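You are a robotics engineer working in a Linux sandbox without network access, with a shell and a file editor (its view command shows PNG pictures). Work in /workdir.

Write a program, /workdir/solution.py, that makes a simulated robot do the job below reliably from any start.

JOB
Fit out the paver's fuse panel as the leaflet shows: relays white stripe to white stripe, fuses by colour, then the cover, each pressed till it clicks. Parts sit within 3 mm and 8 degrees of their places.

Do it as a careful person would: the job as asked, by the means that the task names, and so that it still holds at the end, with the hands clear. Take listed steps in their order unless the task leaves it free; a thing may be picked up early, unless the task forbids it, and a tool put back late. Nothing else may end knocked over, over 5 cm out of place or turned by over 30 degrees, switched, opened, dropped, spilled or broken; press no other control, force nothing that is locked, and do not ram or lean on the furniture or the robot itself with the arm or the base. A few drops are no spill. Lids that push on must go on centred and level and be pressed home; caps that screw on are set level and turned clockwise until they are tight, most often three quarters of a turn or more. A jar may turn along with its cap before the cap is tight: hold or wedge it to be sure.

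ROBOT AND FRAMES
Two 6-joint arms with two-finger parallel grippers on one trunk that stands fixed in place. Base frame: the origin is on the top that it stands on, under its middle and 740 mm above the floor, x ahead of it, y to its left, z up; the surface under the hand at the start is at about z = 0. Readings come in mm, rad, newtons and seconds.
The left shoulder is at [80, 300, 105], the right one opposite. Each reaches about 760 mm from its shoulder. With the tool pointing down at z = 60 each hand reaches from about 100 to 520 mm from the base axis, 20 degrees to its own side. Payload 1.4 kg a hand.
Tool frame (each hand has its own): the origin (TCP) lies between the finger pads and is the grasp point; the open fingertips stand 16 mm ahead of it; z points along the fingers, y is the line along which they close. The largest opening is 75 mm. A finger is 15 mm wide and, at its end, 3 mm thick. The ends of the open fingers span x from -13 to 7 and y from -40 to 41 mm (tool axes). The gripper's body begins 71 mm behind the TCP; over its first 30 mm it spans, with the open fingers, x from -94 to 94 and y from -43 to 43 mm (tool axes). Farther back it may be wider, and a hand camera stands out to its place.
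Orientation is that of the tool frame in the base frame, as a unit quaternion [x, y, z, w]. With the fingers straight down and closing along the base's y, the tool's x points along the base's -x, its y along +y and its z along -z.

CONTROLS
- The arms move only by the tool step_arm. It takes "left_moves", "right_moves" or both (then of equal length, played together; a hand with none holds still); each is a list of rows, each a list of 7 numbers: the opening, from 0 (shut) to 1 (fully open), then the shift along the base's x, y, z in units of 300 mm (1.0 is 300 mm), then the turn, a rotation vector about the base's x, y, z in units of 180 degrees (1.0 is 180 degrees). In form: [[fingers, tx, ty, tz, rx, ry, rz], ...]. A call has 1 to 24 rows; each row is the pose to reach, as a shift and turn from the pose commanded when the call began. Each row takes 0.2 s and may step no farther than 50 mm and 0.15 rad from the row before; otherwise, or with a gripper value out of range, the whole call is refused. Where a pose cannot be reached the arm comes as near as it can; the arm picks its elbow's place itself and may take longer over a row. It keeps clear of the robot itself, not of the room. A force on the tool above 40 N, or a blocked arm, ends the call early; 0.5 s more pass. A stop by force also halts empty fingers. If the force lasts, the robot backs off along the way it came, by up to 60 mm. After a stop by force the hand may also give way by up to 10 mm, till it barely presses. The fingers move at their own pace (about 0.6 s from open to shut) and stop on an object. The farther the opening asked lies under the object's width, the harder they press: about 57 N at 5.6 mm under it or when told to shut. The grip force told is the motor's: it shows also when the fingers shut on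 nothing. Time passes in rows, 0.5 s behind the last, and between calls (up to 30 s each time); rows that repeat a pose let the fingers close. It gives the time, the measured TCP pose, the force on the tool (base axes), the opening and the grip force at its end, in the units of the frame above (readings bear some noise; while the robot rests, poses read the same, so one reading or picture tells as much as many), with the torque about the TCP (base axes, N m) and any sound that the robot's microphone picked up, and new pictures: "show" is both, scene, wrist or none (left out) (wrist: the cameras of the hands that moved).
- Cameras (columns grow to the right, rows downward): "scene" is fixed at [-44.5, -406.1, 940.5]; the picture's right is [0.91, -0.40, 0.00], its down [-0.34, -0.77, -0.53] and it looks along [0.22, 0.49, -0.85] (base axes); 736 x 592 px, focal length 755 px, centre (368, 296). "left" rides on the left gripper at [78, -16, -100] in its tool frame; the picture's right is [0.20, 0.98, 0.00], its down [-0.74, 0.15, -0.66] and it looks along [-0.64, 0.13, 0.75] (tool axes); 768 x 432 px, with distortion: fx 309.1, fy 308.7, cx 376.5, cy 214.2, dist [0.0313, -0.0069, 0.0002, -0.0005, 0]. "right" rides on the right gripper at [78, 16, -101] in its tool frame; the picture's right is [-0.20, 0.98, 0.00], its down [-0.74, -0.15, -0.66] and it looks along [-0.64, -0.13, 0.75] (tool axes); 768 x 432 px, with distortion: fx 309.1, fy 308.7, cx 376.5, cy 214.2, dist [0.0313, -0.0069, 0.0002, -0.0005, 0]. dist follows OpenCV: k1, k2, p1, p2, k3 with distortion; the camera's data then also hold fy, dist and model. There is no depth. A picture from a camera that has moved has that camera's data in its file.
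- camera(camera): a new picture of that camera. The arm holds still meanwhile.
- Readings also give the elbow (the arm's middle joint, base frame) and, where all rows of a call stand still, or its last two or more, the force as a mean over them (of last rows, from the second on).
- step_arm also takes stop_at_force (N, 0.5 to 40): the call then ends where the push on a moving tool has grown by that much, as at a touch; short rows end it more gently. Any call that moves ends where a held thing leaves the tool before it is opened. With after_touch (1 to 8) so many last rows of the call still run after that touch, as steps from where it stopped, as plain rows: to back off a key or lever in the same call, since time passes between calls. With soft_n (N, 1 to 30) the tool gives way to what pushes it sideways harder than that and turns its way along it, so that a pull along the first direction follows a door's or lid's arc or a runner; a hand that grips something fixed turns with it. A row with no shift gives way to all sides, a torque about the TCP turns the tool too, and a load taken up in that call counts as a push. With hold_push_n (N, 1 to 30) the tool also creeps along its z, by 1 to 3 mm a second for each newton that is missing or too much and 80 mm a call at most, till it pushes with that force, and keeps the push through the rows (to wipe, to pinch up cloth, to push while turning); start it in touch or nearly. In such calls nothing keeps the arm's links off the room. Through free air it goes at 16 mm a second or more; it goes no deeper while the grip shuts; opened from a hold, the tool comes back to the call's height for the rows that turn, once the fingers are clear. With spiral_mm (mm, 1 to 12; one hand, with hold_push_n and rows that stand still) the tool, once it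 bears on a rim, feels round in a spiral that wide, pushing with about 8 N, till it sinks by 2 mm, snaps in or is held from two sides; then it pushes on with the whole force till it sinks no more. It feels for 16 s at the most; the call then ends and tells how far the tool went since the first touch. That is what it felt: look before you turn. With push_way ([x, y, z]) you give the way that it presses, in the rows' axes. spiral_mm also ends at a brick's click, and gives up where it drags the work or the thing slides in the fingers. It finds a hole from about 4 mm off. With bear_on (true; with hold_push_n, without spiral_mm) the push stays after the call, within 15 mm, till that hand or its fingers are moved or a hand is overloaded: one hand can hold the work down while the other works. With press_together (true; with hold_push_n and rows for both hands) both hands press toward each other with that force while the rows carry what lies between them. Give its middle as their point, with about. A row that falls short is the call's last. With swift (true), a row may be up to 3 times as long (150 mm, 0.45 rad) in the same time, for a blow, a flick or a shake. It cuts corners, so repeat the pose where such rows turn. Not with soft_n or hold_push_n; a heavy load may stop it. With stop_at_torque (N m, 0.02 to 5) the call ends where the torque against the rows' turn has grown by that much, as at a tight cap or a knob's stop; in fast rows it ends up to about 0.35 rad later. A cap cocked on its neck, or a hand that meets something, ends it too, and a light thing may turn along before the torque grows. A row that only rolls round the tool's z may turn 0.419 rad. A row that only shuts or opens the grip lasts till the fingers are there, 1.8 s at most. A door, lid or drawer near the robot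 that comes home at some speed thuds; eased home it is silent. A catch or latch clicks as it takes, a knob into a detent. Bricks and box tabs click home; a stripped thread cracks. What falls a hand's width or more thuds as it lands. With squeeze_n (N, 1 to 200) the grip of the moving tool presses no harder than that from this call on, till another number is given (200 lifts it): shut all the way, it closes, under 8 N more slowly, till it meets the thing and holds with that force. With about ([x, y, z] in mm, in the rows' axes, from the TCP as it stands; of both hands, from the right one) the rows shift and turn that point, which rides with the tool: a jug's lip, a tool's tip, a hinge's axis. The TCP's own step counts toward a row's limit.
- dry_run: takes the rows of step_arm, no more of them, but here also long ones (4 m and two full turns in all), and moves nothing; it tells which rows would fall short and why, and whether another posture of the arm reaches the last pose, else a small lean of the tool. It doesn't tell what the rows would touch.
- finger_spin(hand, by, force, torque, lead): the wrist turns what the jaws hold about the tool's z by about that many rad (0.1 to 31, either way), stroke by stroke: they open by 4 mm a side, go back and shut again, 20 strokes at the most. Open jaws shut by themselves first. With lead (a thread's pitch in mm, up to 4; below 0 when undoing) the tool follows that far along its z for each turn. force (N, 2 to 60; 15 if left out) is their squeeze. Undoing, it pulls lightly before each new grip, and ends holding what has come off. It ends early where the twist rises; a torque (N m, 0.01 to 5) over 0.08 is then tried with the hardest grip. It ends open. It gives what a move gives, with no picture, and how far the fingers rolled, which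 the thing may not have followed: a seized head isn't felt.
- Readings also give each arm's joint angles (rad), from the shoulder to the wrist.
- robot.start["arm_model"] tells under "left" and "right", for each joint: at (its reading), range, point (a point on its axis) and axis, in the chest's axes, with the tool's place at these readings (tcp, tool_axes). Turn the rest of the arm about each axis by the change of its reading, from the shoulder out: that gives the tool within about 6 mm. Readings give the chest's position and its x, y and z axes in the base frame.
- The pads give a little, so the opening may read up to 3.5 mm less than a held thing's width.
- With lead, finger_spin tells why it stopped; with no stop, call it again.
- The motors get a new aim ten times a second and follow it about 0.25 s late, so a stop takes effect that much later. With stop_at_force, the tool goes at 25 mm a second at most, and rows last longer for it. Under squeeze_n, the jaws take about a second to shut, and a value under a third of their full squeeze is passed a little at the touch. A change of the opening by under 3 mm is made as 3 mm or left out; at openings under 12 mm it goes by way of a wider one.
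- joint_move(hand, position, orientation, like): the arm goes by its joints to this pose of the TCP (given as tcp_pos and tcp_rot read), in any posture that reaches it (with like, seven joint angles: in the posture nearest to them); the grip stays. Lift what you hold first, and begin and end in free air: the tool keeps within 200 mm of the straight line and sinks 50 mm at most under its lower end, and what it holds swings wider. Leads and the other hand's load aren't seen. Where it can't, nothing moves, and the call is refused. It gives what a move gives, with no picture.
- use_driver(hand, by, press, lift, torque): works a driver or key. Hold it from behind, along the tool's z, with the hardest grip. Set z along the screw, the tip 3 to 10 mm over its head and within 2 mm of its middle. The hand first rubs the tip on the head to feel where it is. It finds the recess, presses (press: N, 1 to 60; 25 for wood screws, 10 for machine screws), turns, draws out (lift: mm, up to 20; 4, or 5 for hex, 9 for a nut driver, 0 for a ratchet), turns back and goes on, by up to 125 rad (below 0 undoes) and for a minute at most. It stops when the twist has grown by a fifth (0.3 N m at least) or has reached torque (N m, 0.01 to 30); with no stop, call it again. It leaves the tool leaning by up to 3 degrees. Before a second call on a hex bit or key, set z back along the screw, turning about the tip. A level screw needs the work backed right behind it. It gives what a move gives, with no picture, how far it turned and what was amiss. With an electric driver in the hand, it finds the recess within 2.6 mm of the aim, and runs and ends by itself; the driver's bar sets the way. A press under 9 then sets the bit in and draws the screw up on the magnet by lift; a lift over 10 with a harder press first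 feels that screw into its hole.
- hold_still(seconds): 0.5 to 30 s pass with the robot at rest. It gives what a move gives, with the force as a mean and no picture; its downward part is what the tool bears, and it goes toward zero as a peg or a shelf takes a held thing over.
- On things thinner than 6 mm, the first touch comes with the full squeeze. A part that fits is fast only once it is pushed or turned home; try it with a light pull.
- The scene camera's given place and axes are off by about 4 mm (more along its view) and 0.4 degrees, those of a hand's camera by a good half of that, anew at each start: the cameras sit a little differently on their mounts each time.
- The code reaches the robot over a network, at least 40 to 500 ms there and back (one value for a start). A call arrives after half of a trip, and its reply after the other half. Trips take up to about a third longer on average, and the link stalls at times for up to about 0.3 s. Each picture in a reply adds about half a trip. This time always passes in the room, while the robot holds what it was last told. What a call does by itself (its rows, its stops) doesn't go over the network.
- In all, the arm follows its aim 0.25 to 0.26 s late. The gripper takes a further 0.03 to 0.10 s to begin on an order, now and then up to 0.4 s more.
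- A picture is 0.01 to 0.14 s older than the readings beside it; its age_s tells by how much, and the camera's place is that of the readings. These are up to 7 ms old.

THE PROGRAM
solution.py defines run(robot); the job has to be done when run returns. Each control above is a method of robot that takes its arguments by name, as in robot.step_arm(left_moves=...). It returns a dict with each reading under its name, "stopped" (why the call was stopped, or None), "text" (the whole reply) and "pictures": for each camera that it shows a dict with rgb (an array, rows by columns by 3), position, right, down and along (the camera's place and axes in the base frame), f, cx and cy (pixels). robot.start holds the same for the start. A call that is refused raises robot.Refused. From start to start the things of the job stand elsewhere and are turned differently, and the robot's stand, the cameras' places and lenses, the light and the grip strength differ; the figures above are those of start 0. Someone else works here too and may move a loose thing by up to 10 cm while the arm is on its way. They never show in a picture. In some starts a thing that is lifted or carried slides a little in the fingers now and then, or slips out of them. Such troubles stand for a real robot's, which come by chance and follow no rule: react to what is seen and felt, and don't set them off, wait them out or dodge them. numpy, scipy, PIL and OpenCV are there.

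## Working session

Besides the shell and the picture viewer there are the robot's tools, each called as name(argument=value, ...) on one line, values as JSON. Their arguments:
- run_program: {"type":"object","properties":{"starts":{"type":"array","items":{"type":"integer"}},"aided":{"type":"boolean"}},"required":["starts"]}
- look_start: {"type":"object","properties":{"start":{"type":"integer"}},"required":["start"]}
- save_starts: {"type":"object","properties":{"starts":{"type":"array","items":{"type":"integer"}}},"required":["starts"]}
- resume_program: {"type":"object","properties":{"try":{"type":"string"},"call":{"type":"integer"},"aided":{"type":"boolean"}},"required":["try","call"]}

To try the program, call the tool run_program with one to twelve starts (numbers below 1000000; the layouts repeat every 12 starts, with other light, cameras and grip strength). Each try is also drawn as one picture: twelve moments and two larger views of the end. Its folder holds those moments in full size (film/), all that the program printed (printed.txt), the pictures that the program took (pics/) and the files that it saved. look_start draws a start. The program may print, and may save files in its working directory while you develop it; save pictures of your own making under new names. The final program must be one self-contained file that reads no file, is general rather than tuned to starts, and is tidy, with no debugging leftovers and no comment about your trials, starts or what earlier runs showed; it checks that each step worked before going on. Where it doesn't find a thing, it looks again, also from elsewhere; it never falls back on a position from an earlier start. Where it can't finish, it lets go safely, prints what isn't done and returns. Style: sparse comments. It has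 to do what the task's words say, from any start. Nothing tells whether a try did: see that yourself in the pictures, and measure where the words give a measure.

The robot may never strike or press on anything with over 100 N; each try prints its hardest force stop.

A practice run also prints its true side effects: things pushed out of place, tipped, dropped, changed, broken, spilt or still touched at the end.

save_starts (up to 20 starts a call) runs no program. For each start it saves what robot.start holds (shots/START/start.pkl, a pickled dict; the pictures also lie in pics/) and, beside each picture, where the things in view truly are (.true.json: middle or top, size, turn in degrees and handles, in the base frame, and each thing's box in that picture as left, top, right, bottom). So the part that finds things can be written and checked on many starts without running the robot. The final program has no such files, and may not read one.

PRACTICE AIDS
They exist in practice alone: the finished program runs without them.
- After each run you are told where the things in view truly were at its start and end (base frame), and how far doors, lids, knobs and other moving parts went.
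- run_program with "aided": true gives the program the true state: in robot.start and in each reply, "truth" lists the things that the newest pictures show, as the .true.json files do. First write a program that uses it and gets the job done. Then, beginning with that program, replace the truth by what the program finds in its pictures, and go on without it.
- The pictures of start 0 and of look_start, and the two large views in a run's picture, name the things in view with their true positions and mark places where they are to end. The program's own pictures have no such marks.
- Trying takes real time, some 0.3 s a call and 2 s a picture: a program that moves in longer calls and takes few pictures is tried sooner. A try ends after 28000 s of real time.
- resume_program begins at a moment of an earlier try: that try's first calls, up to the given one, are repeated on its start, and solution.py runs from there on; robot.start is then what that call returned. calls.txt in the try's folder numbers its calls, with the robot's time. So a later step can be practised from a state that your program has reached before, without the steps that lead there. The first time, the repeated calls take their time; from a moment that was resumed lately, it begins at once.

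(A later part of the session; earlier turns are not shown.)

run_program(starts=[48,49,50,51,52,53,54,55,56,57,58,59], aided=true)

```text
start 48: the program ran to its end; ended at 1316 s after 899 calls; force stops 0; side effects: none; picture: runs/020_start48/film.png
truly, at the start (base frame, mm): yellow fuse middle [88.0, 98.0, 4.0], turned 103.0 degrees; green fuse middle [171.0, 84.0, 4.0], turned 107.0 degrees; blue fuse middle [198.0, -138.0, 22.0], turned 61.0 degrees; green fuse middle [81.0, 10.0, 4.0], turned -13.0 degrees; red fuse middle [124.0, -186.0, 4.0], turned 117.0 degrees; grey relay middle [232.0, 326.0, 14.0], turned -12.0 degrees; brown relay middle [219.0, 159.0, 14.0], turned 79.0 degrees; grey relay middle [135.0, 174.0, 14.0], turned 84.0 degrees; fuse panel cover middle [240.0, 436.0, 18.0], turned 8.0 degrees; terminals box middle [665.0, -330.0, 30.0], turned -95.0 degrees; fuse panel leaflet middle [535.0, -21.0, 133.0], turned -96.0 degrees; contact cleaner can middle [665.0, 650.0, 99.0], turned -70.0 degrees
truly, at the end (base frame, mm): fuse panel cover middle [330.0, 150.0, 46.0], turned -90.0 degrees
The panel is fitted out.

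calls 900 pics 108 cpu 119

start 49: the program ran to its end; ended at 1281 s after 792 calls; force stops 0; side effects: none; picture: runs/020_start49/film.png
truly, at the start (base frame, mm): orange fuse middle [383.0, -180.0, 4.0], turned -166.0 degrees; yellow fuse middle [142.0, -49.0, 4.0], turned -50.0 degrees; green fuse middle [256.0, -83.0, 4.0], turned -177.0 degrees; blue fuse middle [314.0, -337.0, 4.0], turned -130.0 degrees; green fuse middle [147.0, -157.0, 4.0], turned 161.0 degrees; red fuse middle [176.0, -267.0, 4.0], turned 89.0 degrees; grey relay middle [183.0, 190.0, 14.0], turned -57.0 degrees; brown relay middle [77.0, 54.0, 14.0], turned 61.0 degrees; grey relay middle [187.0, 57.0, 14.0], turned -147.0 degrees; fuse panel cover middle [387.0, 391.0, 18.0], turned 58.0 degrees; terminals box middle [665.0, -430.0, 30.0], turned -95.0 degrees; fuse panel leaflet middle [578.0, 20.0, 133.0], turned -84.0 degrees; contact cleaner can middle [665.0, 550.0, 99.0], turned -70.0 degrees
truly, at the end (base frame, mm): fuse panel cover middle [330.0, 50.0, 46.0], turned -90.0 degrees
The panel is fitted out.

calls 793 pics 122 cpu 104

start 50: the program did not end by itself; ended at 1220 s after 586 calls; force stops 0; side effects: none; picture: runs/020_start50/film.png
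truly, at the start (base frame, mm): orange fuse middle [215.0, -106.0, 22.0], turned -90.0 degrees; yellow fuse middle [255.0, -65.0, 4.0], turned -101.0 degrees; green fuse middle [103.0, -62.0, 4.0], turned 96.0 degrees; blue fuse middle [27.0, -175.0, 4.0], turned 49.0 degrees; green fuse middle [303.0, -222.0, 4.0], turned 35.0 degrees; red fuse middle [143.0, -172.0, 4.0], turned -84.0 degrees; grey relay middle [176.0, 208.0, 14.0], turned -14.0 degrees; brown relay middle [141.0, -8.0, 14.0], turned -2.0 degrees; grey relay middle [237.0, 142.0, 14.0], turned -165.0 degrees; fuse panel cover middle [393.0, 310.0, 18.0], turned -28.0 degrees; fuse panel leaflet middle [535.0, -32.0, 133.0], turned -110.0 degrees; contact cleaner can middle [665.0, 550.0, 99.0], turned -70.0 degrees; terminals box middle [665.0, -430.0, 30.0], turned -95.0 degrees
truly, at the end (base frame, mm): orange fuse middle [215.0, -106.0, 22.0], turned -90.0 degrees; yellow fuse middle [255.0, -65.0, 4.0], turned -101.0 degrees; green fuse middle [103.0, -62.0, 4.0], turned 96.0 degrees; blue fuse middle [27.0, -175.0, 4.0], turned 49.0 degrees; green fuse middle [303.0, -222.0, 4.0], turned 35.0 degrees; red fuse middle [143.0, -172.0, 4.0], turned -84.0 degrees; grey relay middle [330.0, 69.0, 35.0], turned -90.0 degrees; brown relay middle [330.0, 109.0, 35.0], turned -90.0 degrees; grey relay middle [330.0, 149.0, 35.0], turned -90.0 degrees; fuse panel cover middle [336.0, 387.0, 18.0], turned -28.0 degrees; fuse panel leaflet middle [535.0, -32.0, 133.0], turned -110.0 degrees

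start 51: the program ran to its end; ended at 1739 s after 1029 calls; force stops 0; side effects: none; picture: runs/020_start51/film.png
truly, at the start (base frame, mm): orange fuse middle [134.0, 233.0, 4.0], turned 19.0 degrees; yellow fuse middle [211.0, 270.0, 4.0], turned -102.0 degrees; green fuse middle [272.0, 122.0, 4.0], turned 47.0 degrees; blue fuse middle [87.0, 165.0, 4.0], turned -175.0 degrees; green fuse middle [216.0, 25.0, 4.0], turned -143.0 degrees; red fuse middle [296.0, -35.0, 4.0], turned -105.0 degrees; grey relay middle [346.0, 442.0, 14.0], turned 118.0 degrees; brown relay middle [294.0, 322.0, 14.0], turned 5.0 degrees; grey relay middle [416.0, 317.0, 14.0], turned 38.0 degrees; fuse panel cover middle [631.0, 313.0, 18.0], turned -46.0 degrees; terminals box middle [308.0, -421.0, 30.0], turned -140.0 degrees; fuse panel leaflet middle [571.0, -21.0, 133.0], turned -134.0 degrees
truly, at the end (base frame, mm): fuse panel cover middle [410.0, 156.0, 46.0], turned 45.0 degrees; terminals box middle [308.0, -421.0, 30.0], turned -140.0 degrees
The panel is fitted out.

calls 1030 pics 143 cpu 138

start 52: the program ran to its end; ended at 1767 s after 1275 calls; force stops 0; side effects: none; picture: runs/020_start52/film.png
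truly, at the start (base frame, mm): orange fuse middle [170.0, -19.0, 4.0], turned -77.0 degrees; yellow fuse middle [61.0, 83.0, 4.0], turned -84.0 degrees; green fuse middle [215.0, 32.0, 22.0], turned -90.0 degrees; blue fuse middle [159.0, -196.0, 4.0], turned 32.0 degrees; green fuse middle [83.0, -48.0, 4.0], turned -91.0 degrees; red fuse middle [282.0, -145.0, 4.0], turned -112.0 degrees; grey relay middle [214.0, 290.0, 14.0], turned -161.0 degrees; brown relay middle [114.0, 197.0, 14.0], turned -143.0 degrees; grey relay middle [159.0, 115.0, 14.0], turned 58.0 degrees; fuse panel cover middle [287.0, 442.0, 18.0], turned -155.0 degrees; fuse panel leaflet middle [548.0, 59.0, 133.0], turned -77.0 degrees; terminals box middle [665.0, -330.0, 30.0], turned -95.0 degrees; contact cleaner can middle [665.0, 650.0, 99.0], turned -70.0 degrees
truly, at the end (base frame, mm): fuse panel cover middle [330.0, 150.0, 46.0], turned 90.0 degrees
The panel is fitted out.

calls 1276 pics 143 cpu 123

start 53: the program ran to its end; ended at 1447 s after 793 calls; force stops 0; side effects: none; picture: runs/020_start53/film.png
truly, at the start (base frame, mm): orange fuse middle [271.0, -392.0, 4.0], turned -41.0 degrees; yellow fuse middle [324.0, -338.0, 4.0], turned -103.0 degrees; green fuse middle [387.0, -363.0, 4.0], turned 179.0 degrees; blue fuse middle [570.0, -290.0, 4.0], turned 74.0 degrees; green fuse middle [443.0, -458.0, 4.0], turned 29.0 degrees; red fuse middle [541.0, -355.0, 4.0], turned 41.0 degrees; grey relay middle [172.0, -49.0, 14.0], turned 13.0 degrees; brown relay middle [331.0, -226.0, 14.0], turned 128.0 degrees; grey relay middle [214.0, -178.0, 14.0], turned -76.0 degrees; fuse panel cover middle [293.0, 143.0, 18.0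], turned -28.0 degrees; contact cleaner can middle [293.0, 435.0, 99.0], turned -25.0 degrees; fuse panel leaflet middle [605.0, -63.0, 133.0], turned -49.0 degrees
truly, at the end (base frame, mm): grey relay middle [397.0, -142.0, 35.0], turned -45.0 degrees; brown relay middle [369.0, -114.0, 35.0], turned -45.0 degrees; grey relay middle [340.0, -86.0, 35.0], turned -45.0 degrees; fuse panel cover middle [410.0, -156.0, 46.0], turned -45.0 degrees; contact cleaner can middle [293.0, 435.0, 99.0], turned -25.0 degrees; penetrating oil can middle [-11.0, 739.0, 99.0], turned -45.0 degrees
The panel is fitted out.

calls 794 pics 109 cpu 91

start 54: the program ran to its end; ended at 1662 s after 1046 calls; force stops 0; side effects: none; picture: runs/020_start54/film.png
truly, at the start (base frame, mm): orange fuse middle [73.0, 59.0, 4.0], turned -47.0 degrees; yellow fuse middle [256.0, 62.0, 4.0], turned -106.0 degrees; green fuse middle [148.0, 70.0, 4.0], turned -165.0 degrees; blue fuse middle [202.0, -172.0, 5.0], turned -102.0 degrees; green fuse middle [66.0, -49.0, 4.0], turned 80.0 degrees; red fuse middle [120.0, -40.0, 4.0], turned 110.0 degrees; grey relay middle [218.0, 220.0, 14.0], turned 169.0 degrees; brown relay middle [170.0, 149.0, 14.0], turned -24.0 degrees; grey relay middle [150.0, 223.0, 14.0], turned 61.0 degrees; fuse panel cover middle [393.0, 443.0, 18.0], turned 14.0 degrees; fuse panel leaflet middle [524.0, 55.0, 133.0], turned -94.0 degrees; terminals box middle [665.0, -330.0, 30.0], turned -95.0 degrees; contact cleaner can middle [665.0, 650.0, 99.0], turned -70.0 degrees
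truly, at the end (base frame, mm): fuse panel cover middle [330.0, 150.0, 46.0], turned -90.0 degrees
The panel is fitted out.

calls 1047 pics 128 cpu 135

start 55: the program ran to its end; ended at 1401 s after 845 calls; force stops 0; side effects: none; picture: runs/020_start55/film.png
truly, at the start (base frame, mm): yellow fuse middle [261.0, -44.0, 8.0], turned 156.0 degrees; green fuse middle [97.0, 3.0, 4.0], turned 55.0 degrees; blue fuse middle [222.0, -275.0, 5.0], turned -80.0 degrees; green fuse middle [138.0, -109.0, 4.0], turned -12.0 degrees; red fuse middle [287.0, -222.0, 4.0], turned 173.0 degrees; grey relay middle [151.0, 182.0, 14.0], turned -132.0 degrees; brown relay middle [133.0, 80.0, 14.0], turned 147.0 degrees; grey relay middle [214.0, 141.0, 14.0], turned 139.0 degrees; fuse panel cover middle [322.0, 383.0, 18.0], turned -50.0 degrees; fuse panel leaflet middle [551.0, 57.0, 133.0], turned -91.0 degrees; terminals box middle [665.0, -430.0, 30.0], turned -95.0 degrees; contact cleaner can middle [665.0, 550.0, 99.0], turned -70.0 degrees
truly, at the end (base frame, mm): fuse panel cover middle [330.0, 50.0, 46.0], turned -90.0 degrees
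The panel is fitted out.

calls 846 pics 119 cpu 97

start 56: the program ran to its end; ended at 1307 s after 675 calls; force stops 0; side effects: none; picture: runs/020_start56/film.png
truly, at the start (base frame, mm): orange fuse middle [145.0, -91.0, 4.0], turned 70.0 degrees; yellow fuse middle [149.0, 60.0, 4.0], turned -170.0 degrees; green fuse middle [261.0, -51.0, 9.0], turned 136.0 degrees; blue fuse middle [317.0, -184.0, 4.0], turned -155.0 degrees; green fuse middle [258.0, -115.0, 4.0], turned -172.0 degrees; red fuse middle [133.0, -171.0, 4.0], turned 46.0 degrees; grey relay middle [232.0, 192.0, 14.0], turned -99.0 degrees; brown relay middle [215.0, 104.0, 14.0], turned -92.0 degrees; grey relay middle [150.0, 207.0, 14.0], turned 37.0 degrees; fuse panel cover middle [241.0, 354.0, 18.0], turned 143.0 degrees; fuse panel leaflet middle [541.0, 17.0, 133.0], turned -93.0 degrees; terminals box middle [665.0, -430.0, 30.0], turned -95.0 degrees; contact cleaner can middle [665.0, 550.0, 99.0], turned -70.0 degrees
truly, at the end (base frame, mm): fuse panel cover middle [330.0, 50.0, 46.0], turned 90.0 degrees
The panel is fitted out.

calls 676 pics 109 cpu 97

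start 57: the program ran to its end; ended at 1768 s after 928 calls; force stops 0; side effects: none; picture: runs/020_start57/film.png
truly, at the start (base frame, mm): orange fuse middle [258.0, -118.0, 10.0], turned 94.0 degrees; yellow fuse middle [130.0, -11.0, 4.0], turned -96.0 degrees; green fuse middle [68.0, -72.0, 4.0], turned -78.0 degrees; blue fuse middle [244.0, -361.0, 4.0], turned -54.0 degrees; green fuse middle [83.0, -107.0, 4.0], turned 48.0 degrees; red fuse middle [325.0, -270.0, 4.0], turned 43.0 degrees; grey relay middle [267.0, 222.0, 14.0], turned -76.0 degrees; brown relay middle [223.0, 53.0, 14.0], turned 148.0 degrees; grey relay middle [222.0, 156.0, 14.0], turned 133.0 degrees; fuse panel cover middle [455.0, 311.0, 18.0], turned 87.0 degrees; fuse panel leaflet middle [526.0, -85.0, 133.0], turned -87.0 degrees; terminals box middle [665.0, -480.0, 30.0], turned -95.0 degrees; contact cleaner can middle [665.0, 500.0, 99.0], turned -70.0 degrees
truly, at the end (base frame, mm): fuse panel cover middle [330.0, 0.0, 46.0], turned -90.0 degrees
The panel is fitted out.

calls 929 pics 132 cpu 144

start 58: the program ran to its end; ended at 1030 s after 639 calls; force stops 0; side effects: none; picture: runs/020_start58/film.png
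truly, at the start (base frame, mm): orange fuse middle [114.0, -182.0, 4.0], turned 173.0 degrees; yellow fuse middle [254.0, -164.0, 4.0], turned -180.0 degrees; green fuse middle [158.0, -60.0, 4.0], turned -25.0 degrees; blue fuse middle [223.0, -404.0, 4.0], turned -156.0 degrees; green fuse middle [24.0, -154.0, 4.0], turned -149.0 degrees; red fuse middle [302.0, -275.0, 4.0], turned -166.0 degrees; grey relay middle [81.0, -45.0, 14.0], turned 126.0 degrees; brown relay middle [220.0, -38.0, 14.0], turned -125.0 degrees; grey relay middle [229.0, 28.0, 14.0], turned -33.0 degrees; fuse panel cover middle [399.0, 270.0, 18.0], turned 176.0 degrees; fuse panel leaflet middle [562.0, -131.0, 133.0], turned -96.0 degrees; contact cleaner can middle [665.0, 450.0, 99.0], turned -70.0 degrees; terminals box middle [665.0, -530.0, 30.0], turned -95.0 degrees
truly, at the end (base frame, mm): orange fuse middle [329.0, -65.0, 41.0], turned -90.0 degrees; yellow fuse middle [330.0, -84.0, 41.0], turned -90.0 degrees; green fuse middle [330.0, -103.0, 41.0], turned -90.0 degrees; blue fuse middle [329.0, -122.0, 41.0], turned -90.0 degrees; green fuse middle [329.0, -141.0, 41.0], turned -90.0 degrees; red fuse middle [330.0, -160.0, 41.0], turned -90.0 degrees; grey relay middle [330.0, -31.0, 35.0], turned -90.0 degrees; brown relay middle [330.0, 9.0, 35.0], turned -90.0 degrees; grey relay middle [330.0, 49.0, 35.0], turned -90.0 degrees; fuse panel cover middle [330.0, -50.0, 46.0], turned 90.0 degrees
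The panel is fitted out.

calls 640 pics 102 cpu 72

start 59: the program ran to its end; ended at 1499 s after 819 calls; force stops 0; side effects: none; picture: runs/020_start59/film.png
truly, at the start (base frame, mm): orange fuse middle [291.0, -277.0, 4.0], turned 110.0 degrees; yellow fuse middle [102.0, -147.0, 4.0], turned 165.0 degrees; green fuse middle [215.0, -168.0, 22.0], turned -90.0 degrees; blue fuse middle [325.0, -387.0, 4.0], turned -156.0 degrees; green fuse middle [143.0, -248.0, 4.0], turned 26.0 degrees; red fuse middle [130.0, -372.0, 4.0], turned -137.0 degrees; grey relay middle [106.0, 80.0, 14.0], turned -121.0 degrees; brown relay middle [219.0, -22.0, 14.0], turned 114.0 degrees; grey relay middle [114.0, -55.0, 14.0], turned -52.0 degrees; fuse panel cover middle [259.0, 236.0, 18.0], turned 177.0 degrees; fuse panel leaflet middle [525.0, -165.0, 133.0], turned -100.0 degrees; contact cleaner can middle [665.0, 450.0, 99.0], turned -70.0 degrees; terminals box middle [665.0, -530.0, 30.0], turned -95.0 degrees
truly, at the end (base frame, mm): orange fuse middle [330.0, -65.0, 41.0], turned -90.0 degrees; yellow fuse middle [329.0, -84.0, 41.0], turned -90.0 degrees; green fuse middle [330.0, -141.0, 41.0], turned -90.0 degrees; blue fuse middle [329.0, -122.0, 41.0], turned -90.0 degrees; green fuse middle [329.0, -103.0, 41.0], turned -90.0 degrees; red fuse middle [330.0, -160.0, 41.0], turned -90.0 degrees; grey relay middle [330.0, -31.0, 35.0], turned -91.0 degrees; fuse panel cover middle [330.0, -50.0, 46.0], turned 90.0 degrees
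The panel is fitted out.

calls 820 pics 122 cpu 110
```

```bash
cd /workdir; ls; ls runs | tail -15; ls runs/020_start50; tail -30 runs/020_start50/printed.txt; tail -20 runs/020_start50/calls.txt
```

```text
build.py
dev_tail.py
exp
pics
runs
shots
solution.py
src
src_ctx3
src_ctx4
src_ctx5
start0
v
019_start45
019_start46
019_start47
020_start48
020_start49
020_start50
020_start51
020_start52
020_start53
020_start54
020_start55
020_start56
020_start57
020_start58
020_start59
calls.txt
film
film.png
pics
printed.txt
say.txt
solution.py
567 1172.6 s step_arm
568 1174.2 s step_arm
569 1176.0 s step_arm
570 1177.6 s step_arm
571 1179.3 s step_arm
572 1181.0 s step_arm
573 1182.8 s step_arm
574 1184.8 s step_arm
575 1185.8 s dry_run
576 1190.1 s step_arm
577 1192.2 s dry_run
578 1197.9 s step_arm
579 1198.2 s dry_run
580 1200.1 s step_arm
581 1201.8 s dry_run
582 1206.4 s step_arm
583 1211.6 s dry_run
584 1217.2 s step_arm
585 1217.5 s dry_run
586 1219.9 s step_arm
```

```bash
cd /workdir; wc -l src/*.py; cat build.py; cat dev_tail.py; cat exp/o2.py
```

```text
  173 src/a_geom.py
  176 src/b_panel.py
  289 src/c_arm.py
  113 src/d_room.py
  194 src/e_fit.py
  145 src/f_parts.py
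  197 src/g_bench.py
  136 src/h_find.py
  244 src/i_plan.py
  295 src/j_work.py
 1962 total
import sys,glob
# usage: build.py final | dev [extra.py ...] [run:start:call]
mode=sys.argv[1]; extra=[a for a in sys.argv[2:] if a.endswith('.py')]; res=[a for a in sys.argv[2:] if ':' in a]
s=''.join(open(f).read() for f in sorted(glob.glob('/workdir/src/*.py')))+''.join('\n'+open(f).read() for f in extra)
if mode=='final':
    s=''.join(l for l in s.splitlines(True) if not l.strip().startswith(('say(','note(')))
else:
    s+=open('/workdir/dev_tail.py').read()
    if res:
        n,st,c=res[0].split(':'); s=s.replace('RESUME = None',"RESUME = ('/workdir/runs/%03d_start%s/log.pkl', %s)"%(int(n),st,c))
open('/workdir/solution.py','w').write(s)
print(len(s.splitlines()),'lines')


# ================================================================ development recorder
import pickle, traceback, os, sys, time


class Recorder:
    def __init__(s, robot, replay=None):
        s.r, s.log, s.Refused = robot, [], robot.Refused
        s.replay = replay or []
        s.start = s.rec('start', {}, s.unpack(s.replay[0]) if s.replay else robot.start)

    @staticmethod
    def unpack(d):
        r = {k: v for k, v in d.items() if k not in ('pics', 'call', 'notes', 'refused')}
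        r['pictures'] = {c: dict(p, rgb=cv2.imdecode(p['rgb'], 1)[:, :, ::-1].copy()) for c, p in d['pics'].items()}
        return r

    def rec(s, name, kw, r):
        d = {k: v for k, v in r.items() if k != 'pictures'}
        d['pics'] = {c: {k: (v if k != 'rgb' else cv2.imencode('.png', v[:, :, ::-1])[1]) for k, v in p.items()}
                     for c, p in (r.get('pictures') or {}).items()}
        d['call'] = (name, kw); d['notes'] = {}; d['wall'] = time.time(); d['cpu'] = time.process_time()
        s.log.append(d)
        return r

    def __getattr__(s, name):
        def call(**kw):
            if len(s.log) < len(s.replay):
                d = s.replay[len(s.log)]
                if d['call'][0] != name: print('REPLAY DIVERGES', len(s.log), name, d['call'][0])
                if 'refused' in d:
                    s.log.append(d); raise s.Refused(d['refused'])
                return s.rec(name, kw, s.unpack(d))
            try:
                r = getattr(s.r, name)(**kw)
            except s.Refused as e:
                s.rec(name, kw, {'refused': str(e)}); print('REFUSED', len(s.log) - 1, name, e)
                raise
            if r.get('stopped'): print('  [%d] STOPPED' % len(s.log), r['stopped'])
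            return s.rec(name, kw, r)
        return call


def note(**kw):
    REC.log[-1]['notes'].update(kw)


def say(*a):
    if len(REC.log) >= len(REC.replay): print('[%d]' % (len(REC.log) - 1), *['%.2f' % x if isinstance(x, float) else x for x in a])


def watch(f):
    global FITTER
    FITTER = f


def audit(part, pose):
    truth = REC.log[-1].get('truth')
    if not truth: return ''
    guess = inv(FITTER.stand)
    known = [shift(330, y, 0) for y in (150, 50, 0, -50)] + [frame(rz(-45 * s), (410, 155 * s, 0)) for s in (1, -1)]
    W = min(known, key=lambda T: norm(T[:3, 3] - guess[:3, 3]))
    c = apply(W @ pose, (0, 0, part.shape.bottom / 2))
    ts = [t for t in truth if t['name'].endswith(part.name)]
    if not ts: return 'unseen'
    t = min(ts, key=lambda t: norm(t['centre'] - c))
    return 'err %s tilt %.0f/%s' % (((c - t['centre']) @ W[:3, :3]).round(1), angle(pose[:3, 2], UP), t.get('tilt'))


np.set_printoptions(precision=2, suppress=True, linewidth=170)
_run = run
RESUME = None
TAIL = 1


def run(robot):
    global REC
    real_out = sys.stdout
    sys.stdout = open('say.txt', 'w')
    replay = None
    if RESUME:
        replay = pickle.load(open(RESUME[0], 'rb'))[:RESUME[1] + 1]
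    REC = Recorder(robot, replay)
    try:
        _run(REC)
    except BaseException:
        traceback.print_exc(file=sys.stdout)
    finally:
        pickle.dump(REC.log, open('log.pkl', 'wb'))
        sys.stdout.close(); sys.stdout = real_out
        print(''.join(open('say.txt').readlines()[-TAIL:])[-200 * TAIL:])
        print('calls', len(REC.log), 'pics', sum(len(d['pics']) for d in REC.log), 'cpu %.0f' % time.process_time())
ORDER = lambda relays, fuses: relays * 2 + fuses * 2 + relays + fuses
TIME_LIMIT = 1900.
```

```bash
cd /workdir; wc runs/020_start50/say.txt; tail -40 runs/020_start50/say.txt; ls -la runs/020_start50 runs/020_start51; ls -la runs/020_start50/pics | tail -5; head -c 600 runs/020_start50/printed.txt
```

```text
  386  4430 24598 runs/020_start50/say.txt
[442] == brown relay take left 0.55 [-51. 220.  39.] tilt 0 t=901
[452] sight left reach 1.07 [-0.45 -0.25 -0.44  0.11 -0.06  0.03]
[452]   way round 281.76 [368. 313. 307.]
[452] recheck brown relay 30.81 [0.99 0.72 1.  ] err [0.8 0.  0. ] tilt 0/0
[452] == brown relay take left 0.55 [-51. 218.  39.] tilt 0 t=970
[454]   way round 350.00 [350. 285. 284.]
[454] recheck brown relay 1.67 [1.03 0.63 1.  ] err [-0.5  0.4  0. ] tilt 0/0
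[456]   down 26 [-0.3  -0.82  0.22  0.09  0.13 -0.13]
[457]   down 13 [-0.16 -0.63  0.44  0.06  0.02 -0.17]
[458]   down 0 [ 0.45  0.28 -0.13  0.1   0.18 -0.01]
[459] gripped 27.00 27.80
[460]   way round 438.01 [438. 374. 368.]
[460]   way round 438.12 [438. 374. 368.]
[460] measure brown relay 1.61 lean 2 [-1.6 -0.2  1.6] 1.23 err [-0.3  0.  -0.9] tilt 2/0
[460] == brown relay insert left 0.52 [ 0. 61. 56.] tilt 2 t=985
[462] sight left reach 0.68 [-0.18  0.31  0.02  0.13 -0.13  0.01]
[462] track brown relay 0.22 lean 2 [-1.5 -0.1  1.4] 1.13 err [-0.4 -0.6 -0.7] tilt 1/2
[463]   down 28.00 [ 0.14 -0.54  1.81 -0.28 -0.28  0.15]
[466]   down 15.00 [-0.86  0.32 -1.87  0.16  0.02 -0.05]
[467] track brown relay 0.14 lean 2 [-1.4 -0.1  1.4] 1.00 err [-0.1 -0.5 -0.2] tilt 0/2
[472]   down 12.50 [ 0.41 -0.68 -0.12 -0.04  0.02 -0.02]
[474]   push 5 [-0.68 -0.35  6.36 -0.04  0.02 -0.01] None
[475]   push 10 [-0.63 -0.19  4.03 -0.04  0.02 -0.03] None
[476]   push 15 [-1.85 -1.49  2.28 -0.03  0.1  -0.28] None
[477]   push 19 [-1.3  -0.55  1.52 -0.06  0.15 -0.12] None
[478]   push 23 [-3.43 -0.3  -2.18  0.19  0.5  -0.26] None
[479]   push 27 [-4.23  0.29 -7.54  0.5   1.02 -0.18] snap
[480] inserted True 6.36 [-0.03  0.08 -0.6   0.05 -0.1  -0.06]
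[482] == grey relay take left 4.85 [-157.  159.   23.] tilt 15 t=1023
[484]   way round 376.88 [397. 379. 377.]
[484] recheck grey relay 2.98 [0.82 1.   1.  ] err [-0.6  0.  -0.4] tilt 87/90
[487]   down 26 [-0.43 -0.48  0.24 -0.11  0.2   0.  ]
[489]   down 13 [-0.3  -0.24 -0.68  0.21  0.29  0.27]
[491]   down 0 [-0.16 -0.04  0.28  0.05 -0.02  0.17]
[492] gripped 27.80 27.80
[494]   way round 267.42 [277. 267. 259.]
[494]   way round 267.42 [277. 267. 259.]
[494] measure grey relay 0.62 lean -105 [12.4 -0.3 13.6] 0.61 err [-0.1  0.2  0.2] tilt 88/90
[494] == grey relay set_down left 4.59 [-140.   39.   26.] tilt 15 t=1041
[496] sight left reach 0.84 [ 0.22 -0.51 -0.78 -0.19 -0.03 -0.23]runs/020_start50:
total 1688
drwxr-xr-x  4 agent agent    4096 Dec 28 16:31 .
drwxr-xr-x 66 agent agent    4096 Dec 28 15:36 ..
-rw-r--r--  1 agent agent   12051 Jan  1  1970 calls.txt
drwxr-xr-x  2 agent agent    4096 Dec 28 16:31 film
-rw-r--r--  1 agent agent 1557333 Jan  1  1970 film.png
drwxr-xr-x  2 agent agent   12288 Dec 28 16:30 pics
-rw-r--r--  1 agent agent       0 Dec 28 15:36 printed.txt
-rw-r--r--  1 agent agent   24598 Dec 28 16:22 say.txt
-rw-r--r--  1 agent agent  100441 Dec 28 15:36 solution.py

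runs/020_start51:
total 65204
drwxr-xr-x  4 agent agent     4096 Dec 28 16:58 .
drwxr-xr-x 66 agent agent     4096 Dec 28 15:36 ..
-rw-r--r--  1 agent agent    21658 Jan  1  1970 calls.txt
drwxr-xr-x  2 agent agent     4096 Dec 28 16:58 film
-rw-r--r--  1 agent agent  1364489 Jan  1  1970 film.png
-rw-r--r--  1 agent agent 65206897 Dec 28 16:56 log.pkl
drwxr-xr-x  2 agent agent    12288 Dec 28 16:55 pics
-rw-r--r--  1 agent agent       54 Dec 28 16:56 printed.txt
-rw-r--r--  1 agent agent    36211 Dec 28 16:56 say.txt
-rw-r--r--  1 agent agent   100441 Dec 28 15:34 solution.py
-rw-r--r-- 1 agent agent 413651 Jan  1  1970 634_left.png
-rw-r--r-- 1 agent agent    275 Jan  1  1970 636_left.json
-rw-r--r-- 1 agent agent 441866 Jan  1  1970 636_left.png
-rw-r--r-- 1 agent agent    275 Jan  1  1970 640_left.json
-rw-r--r-- 1 agent agent 434422 Jan  1  1970 640_left.png
```

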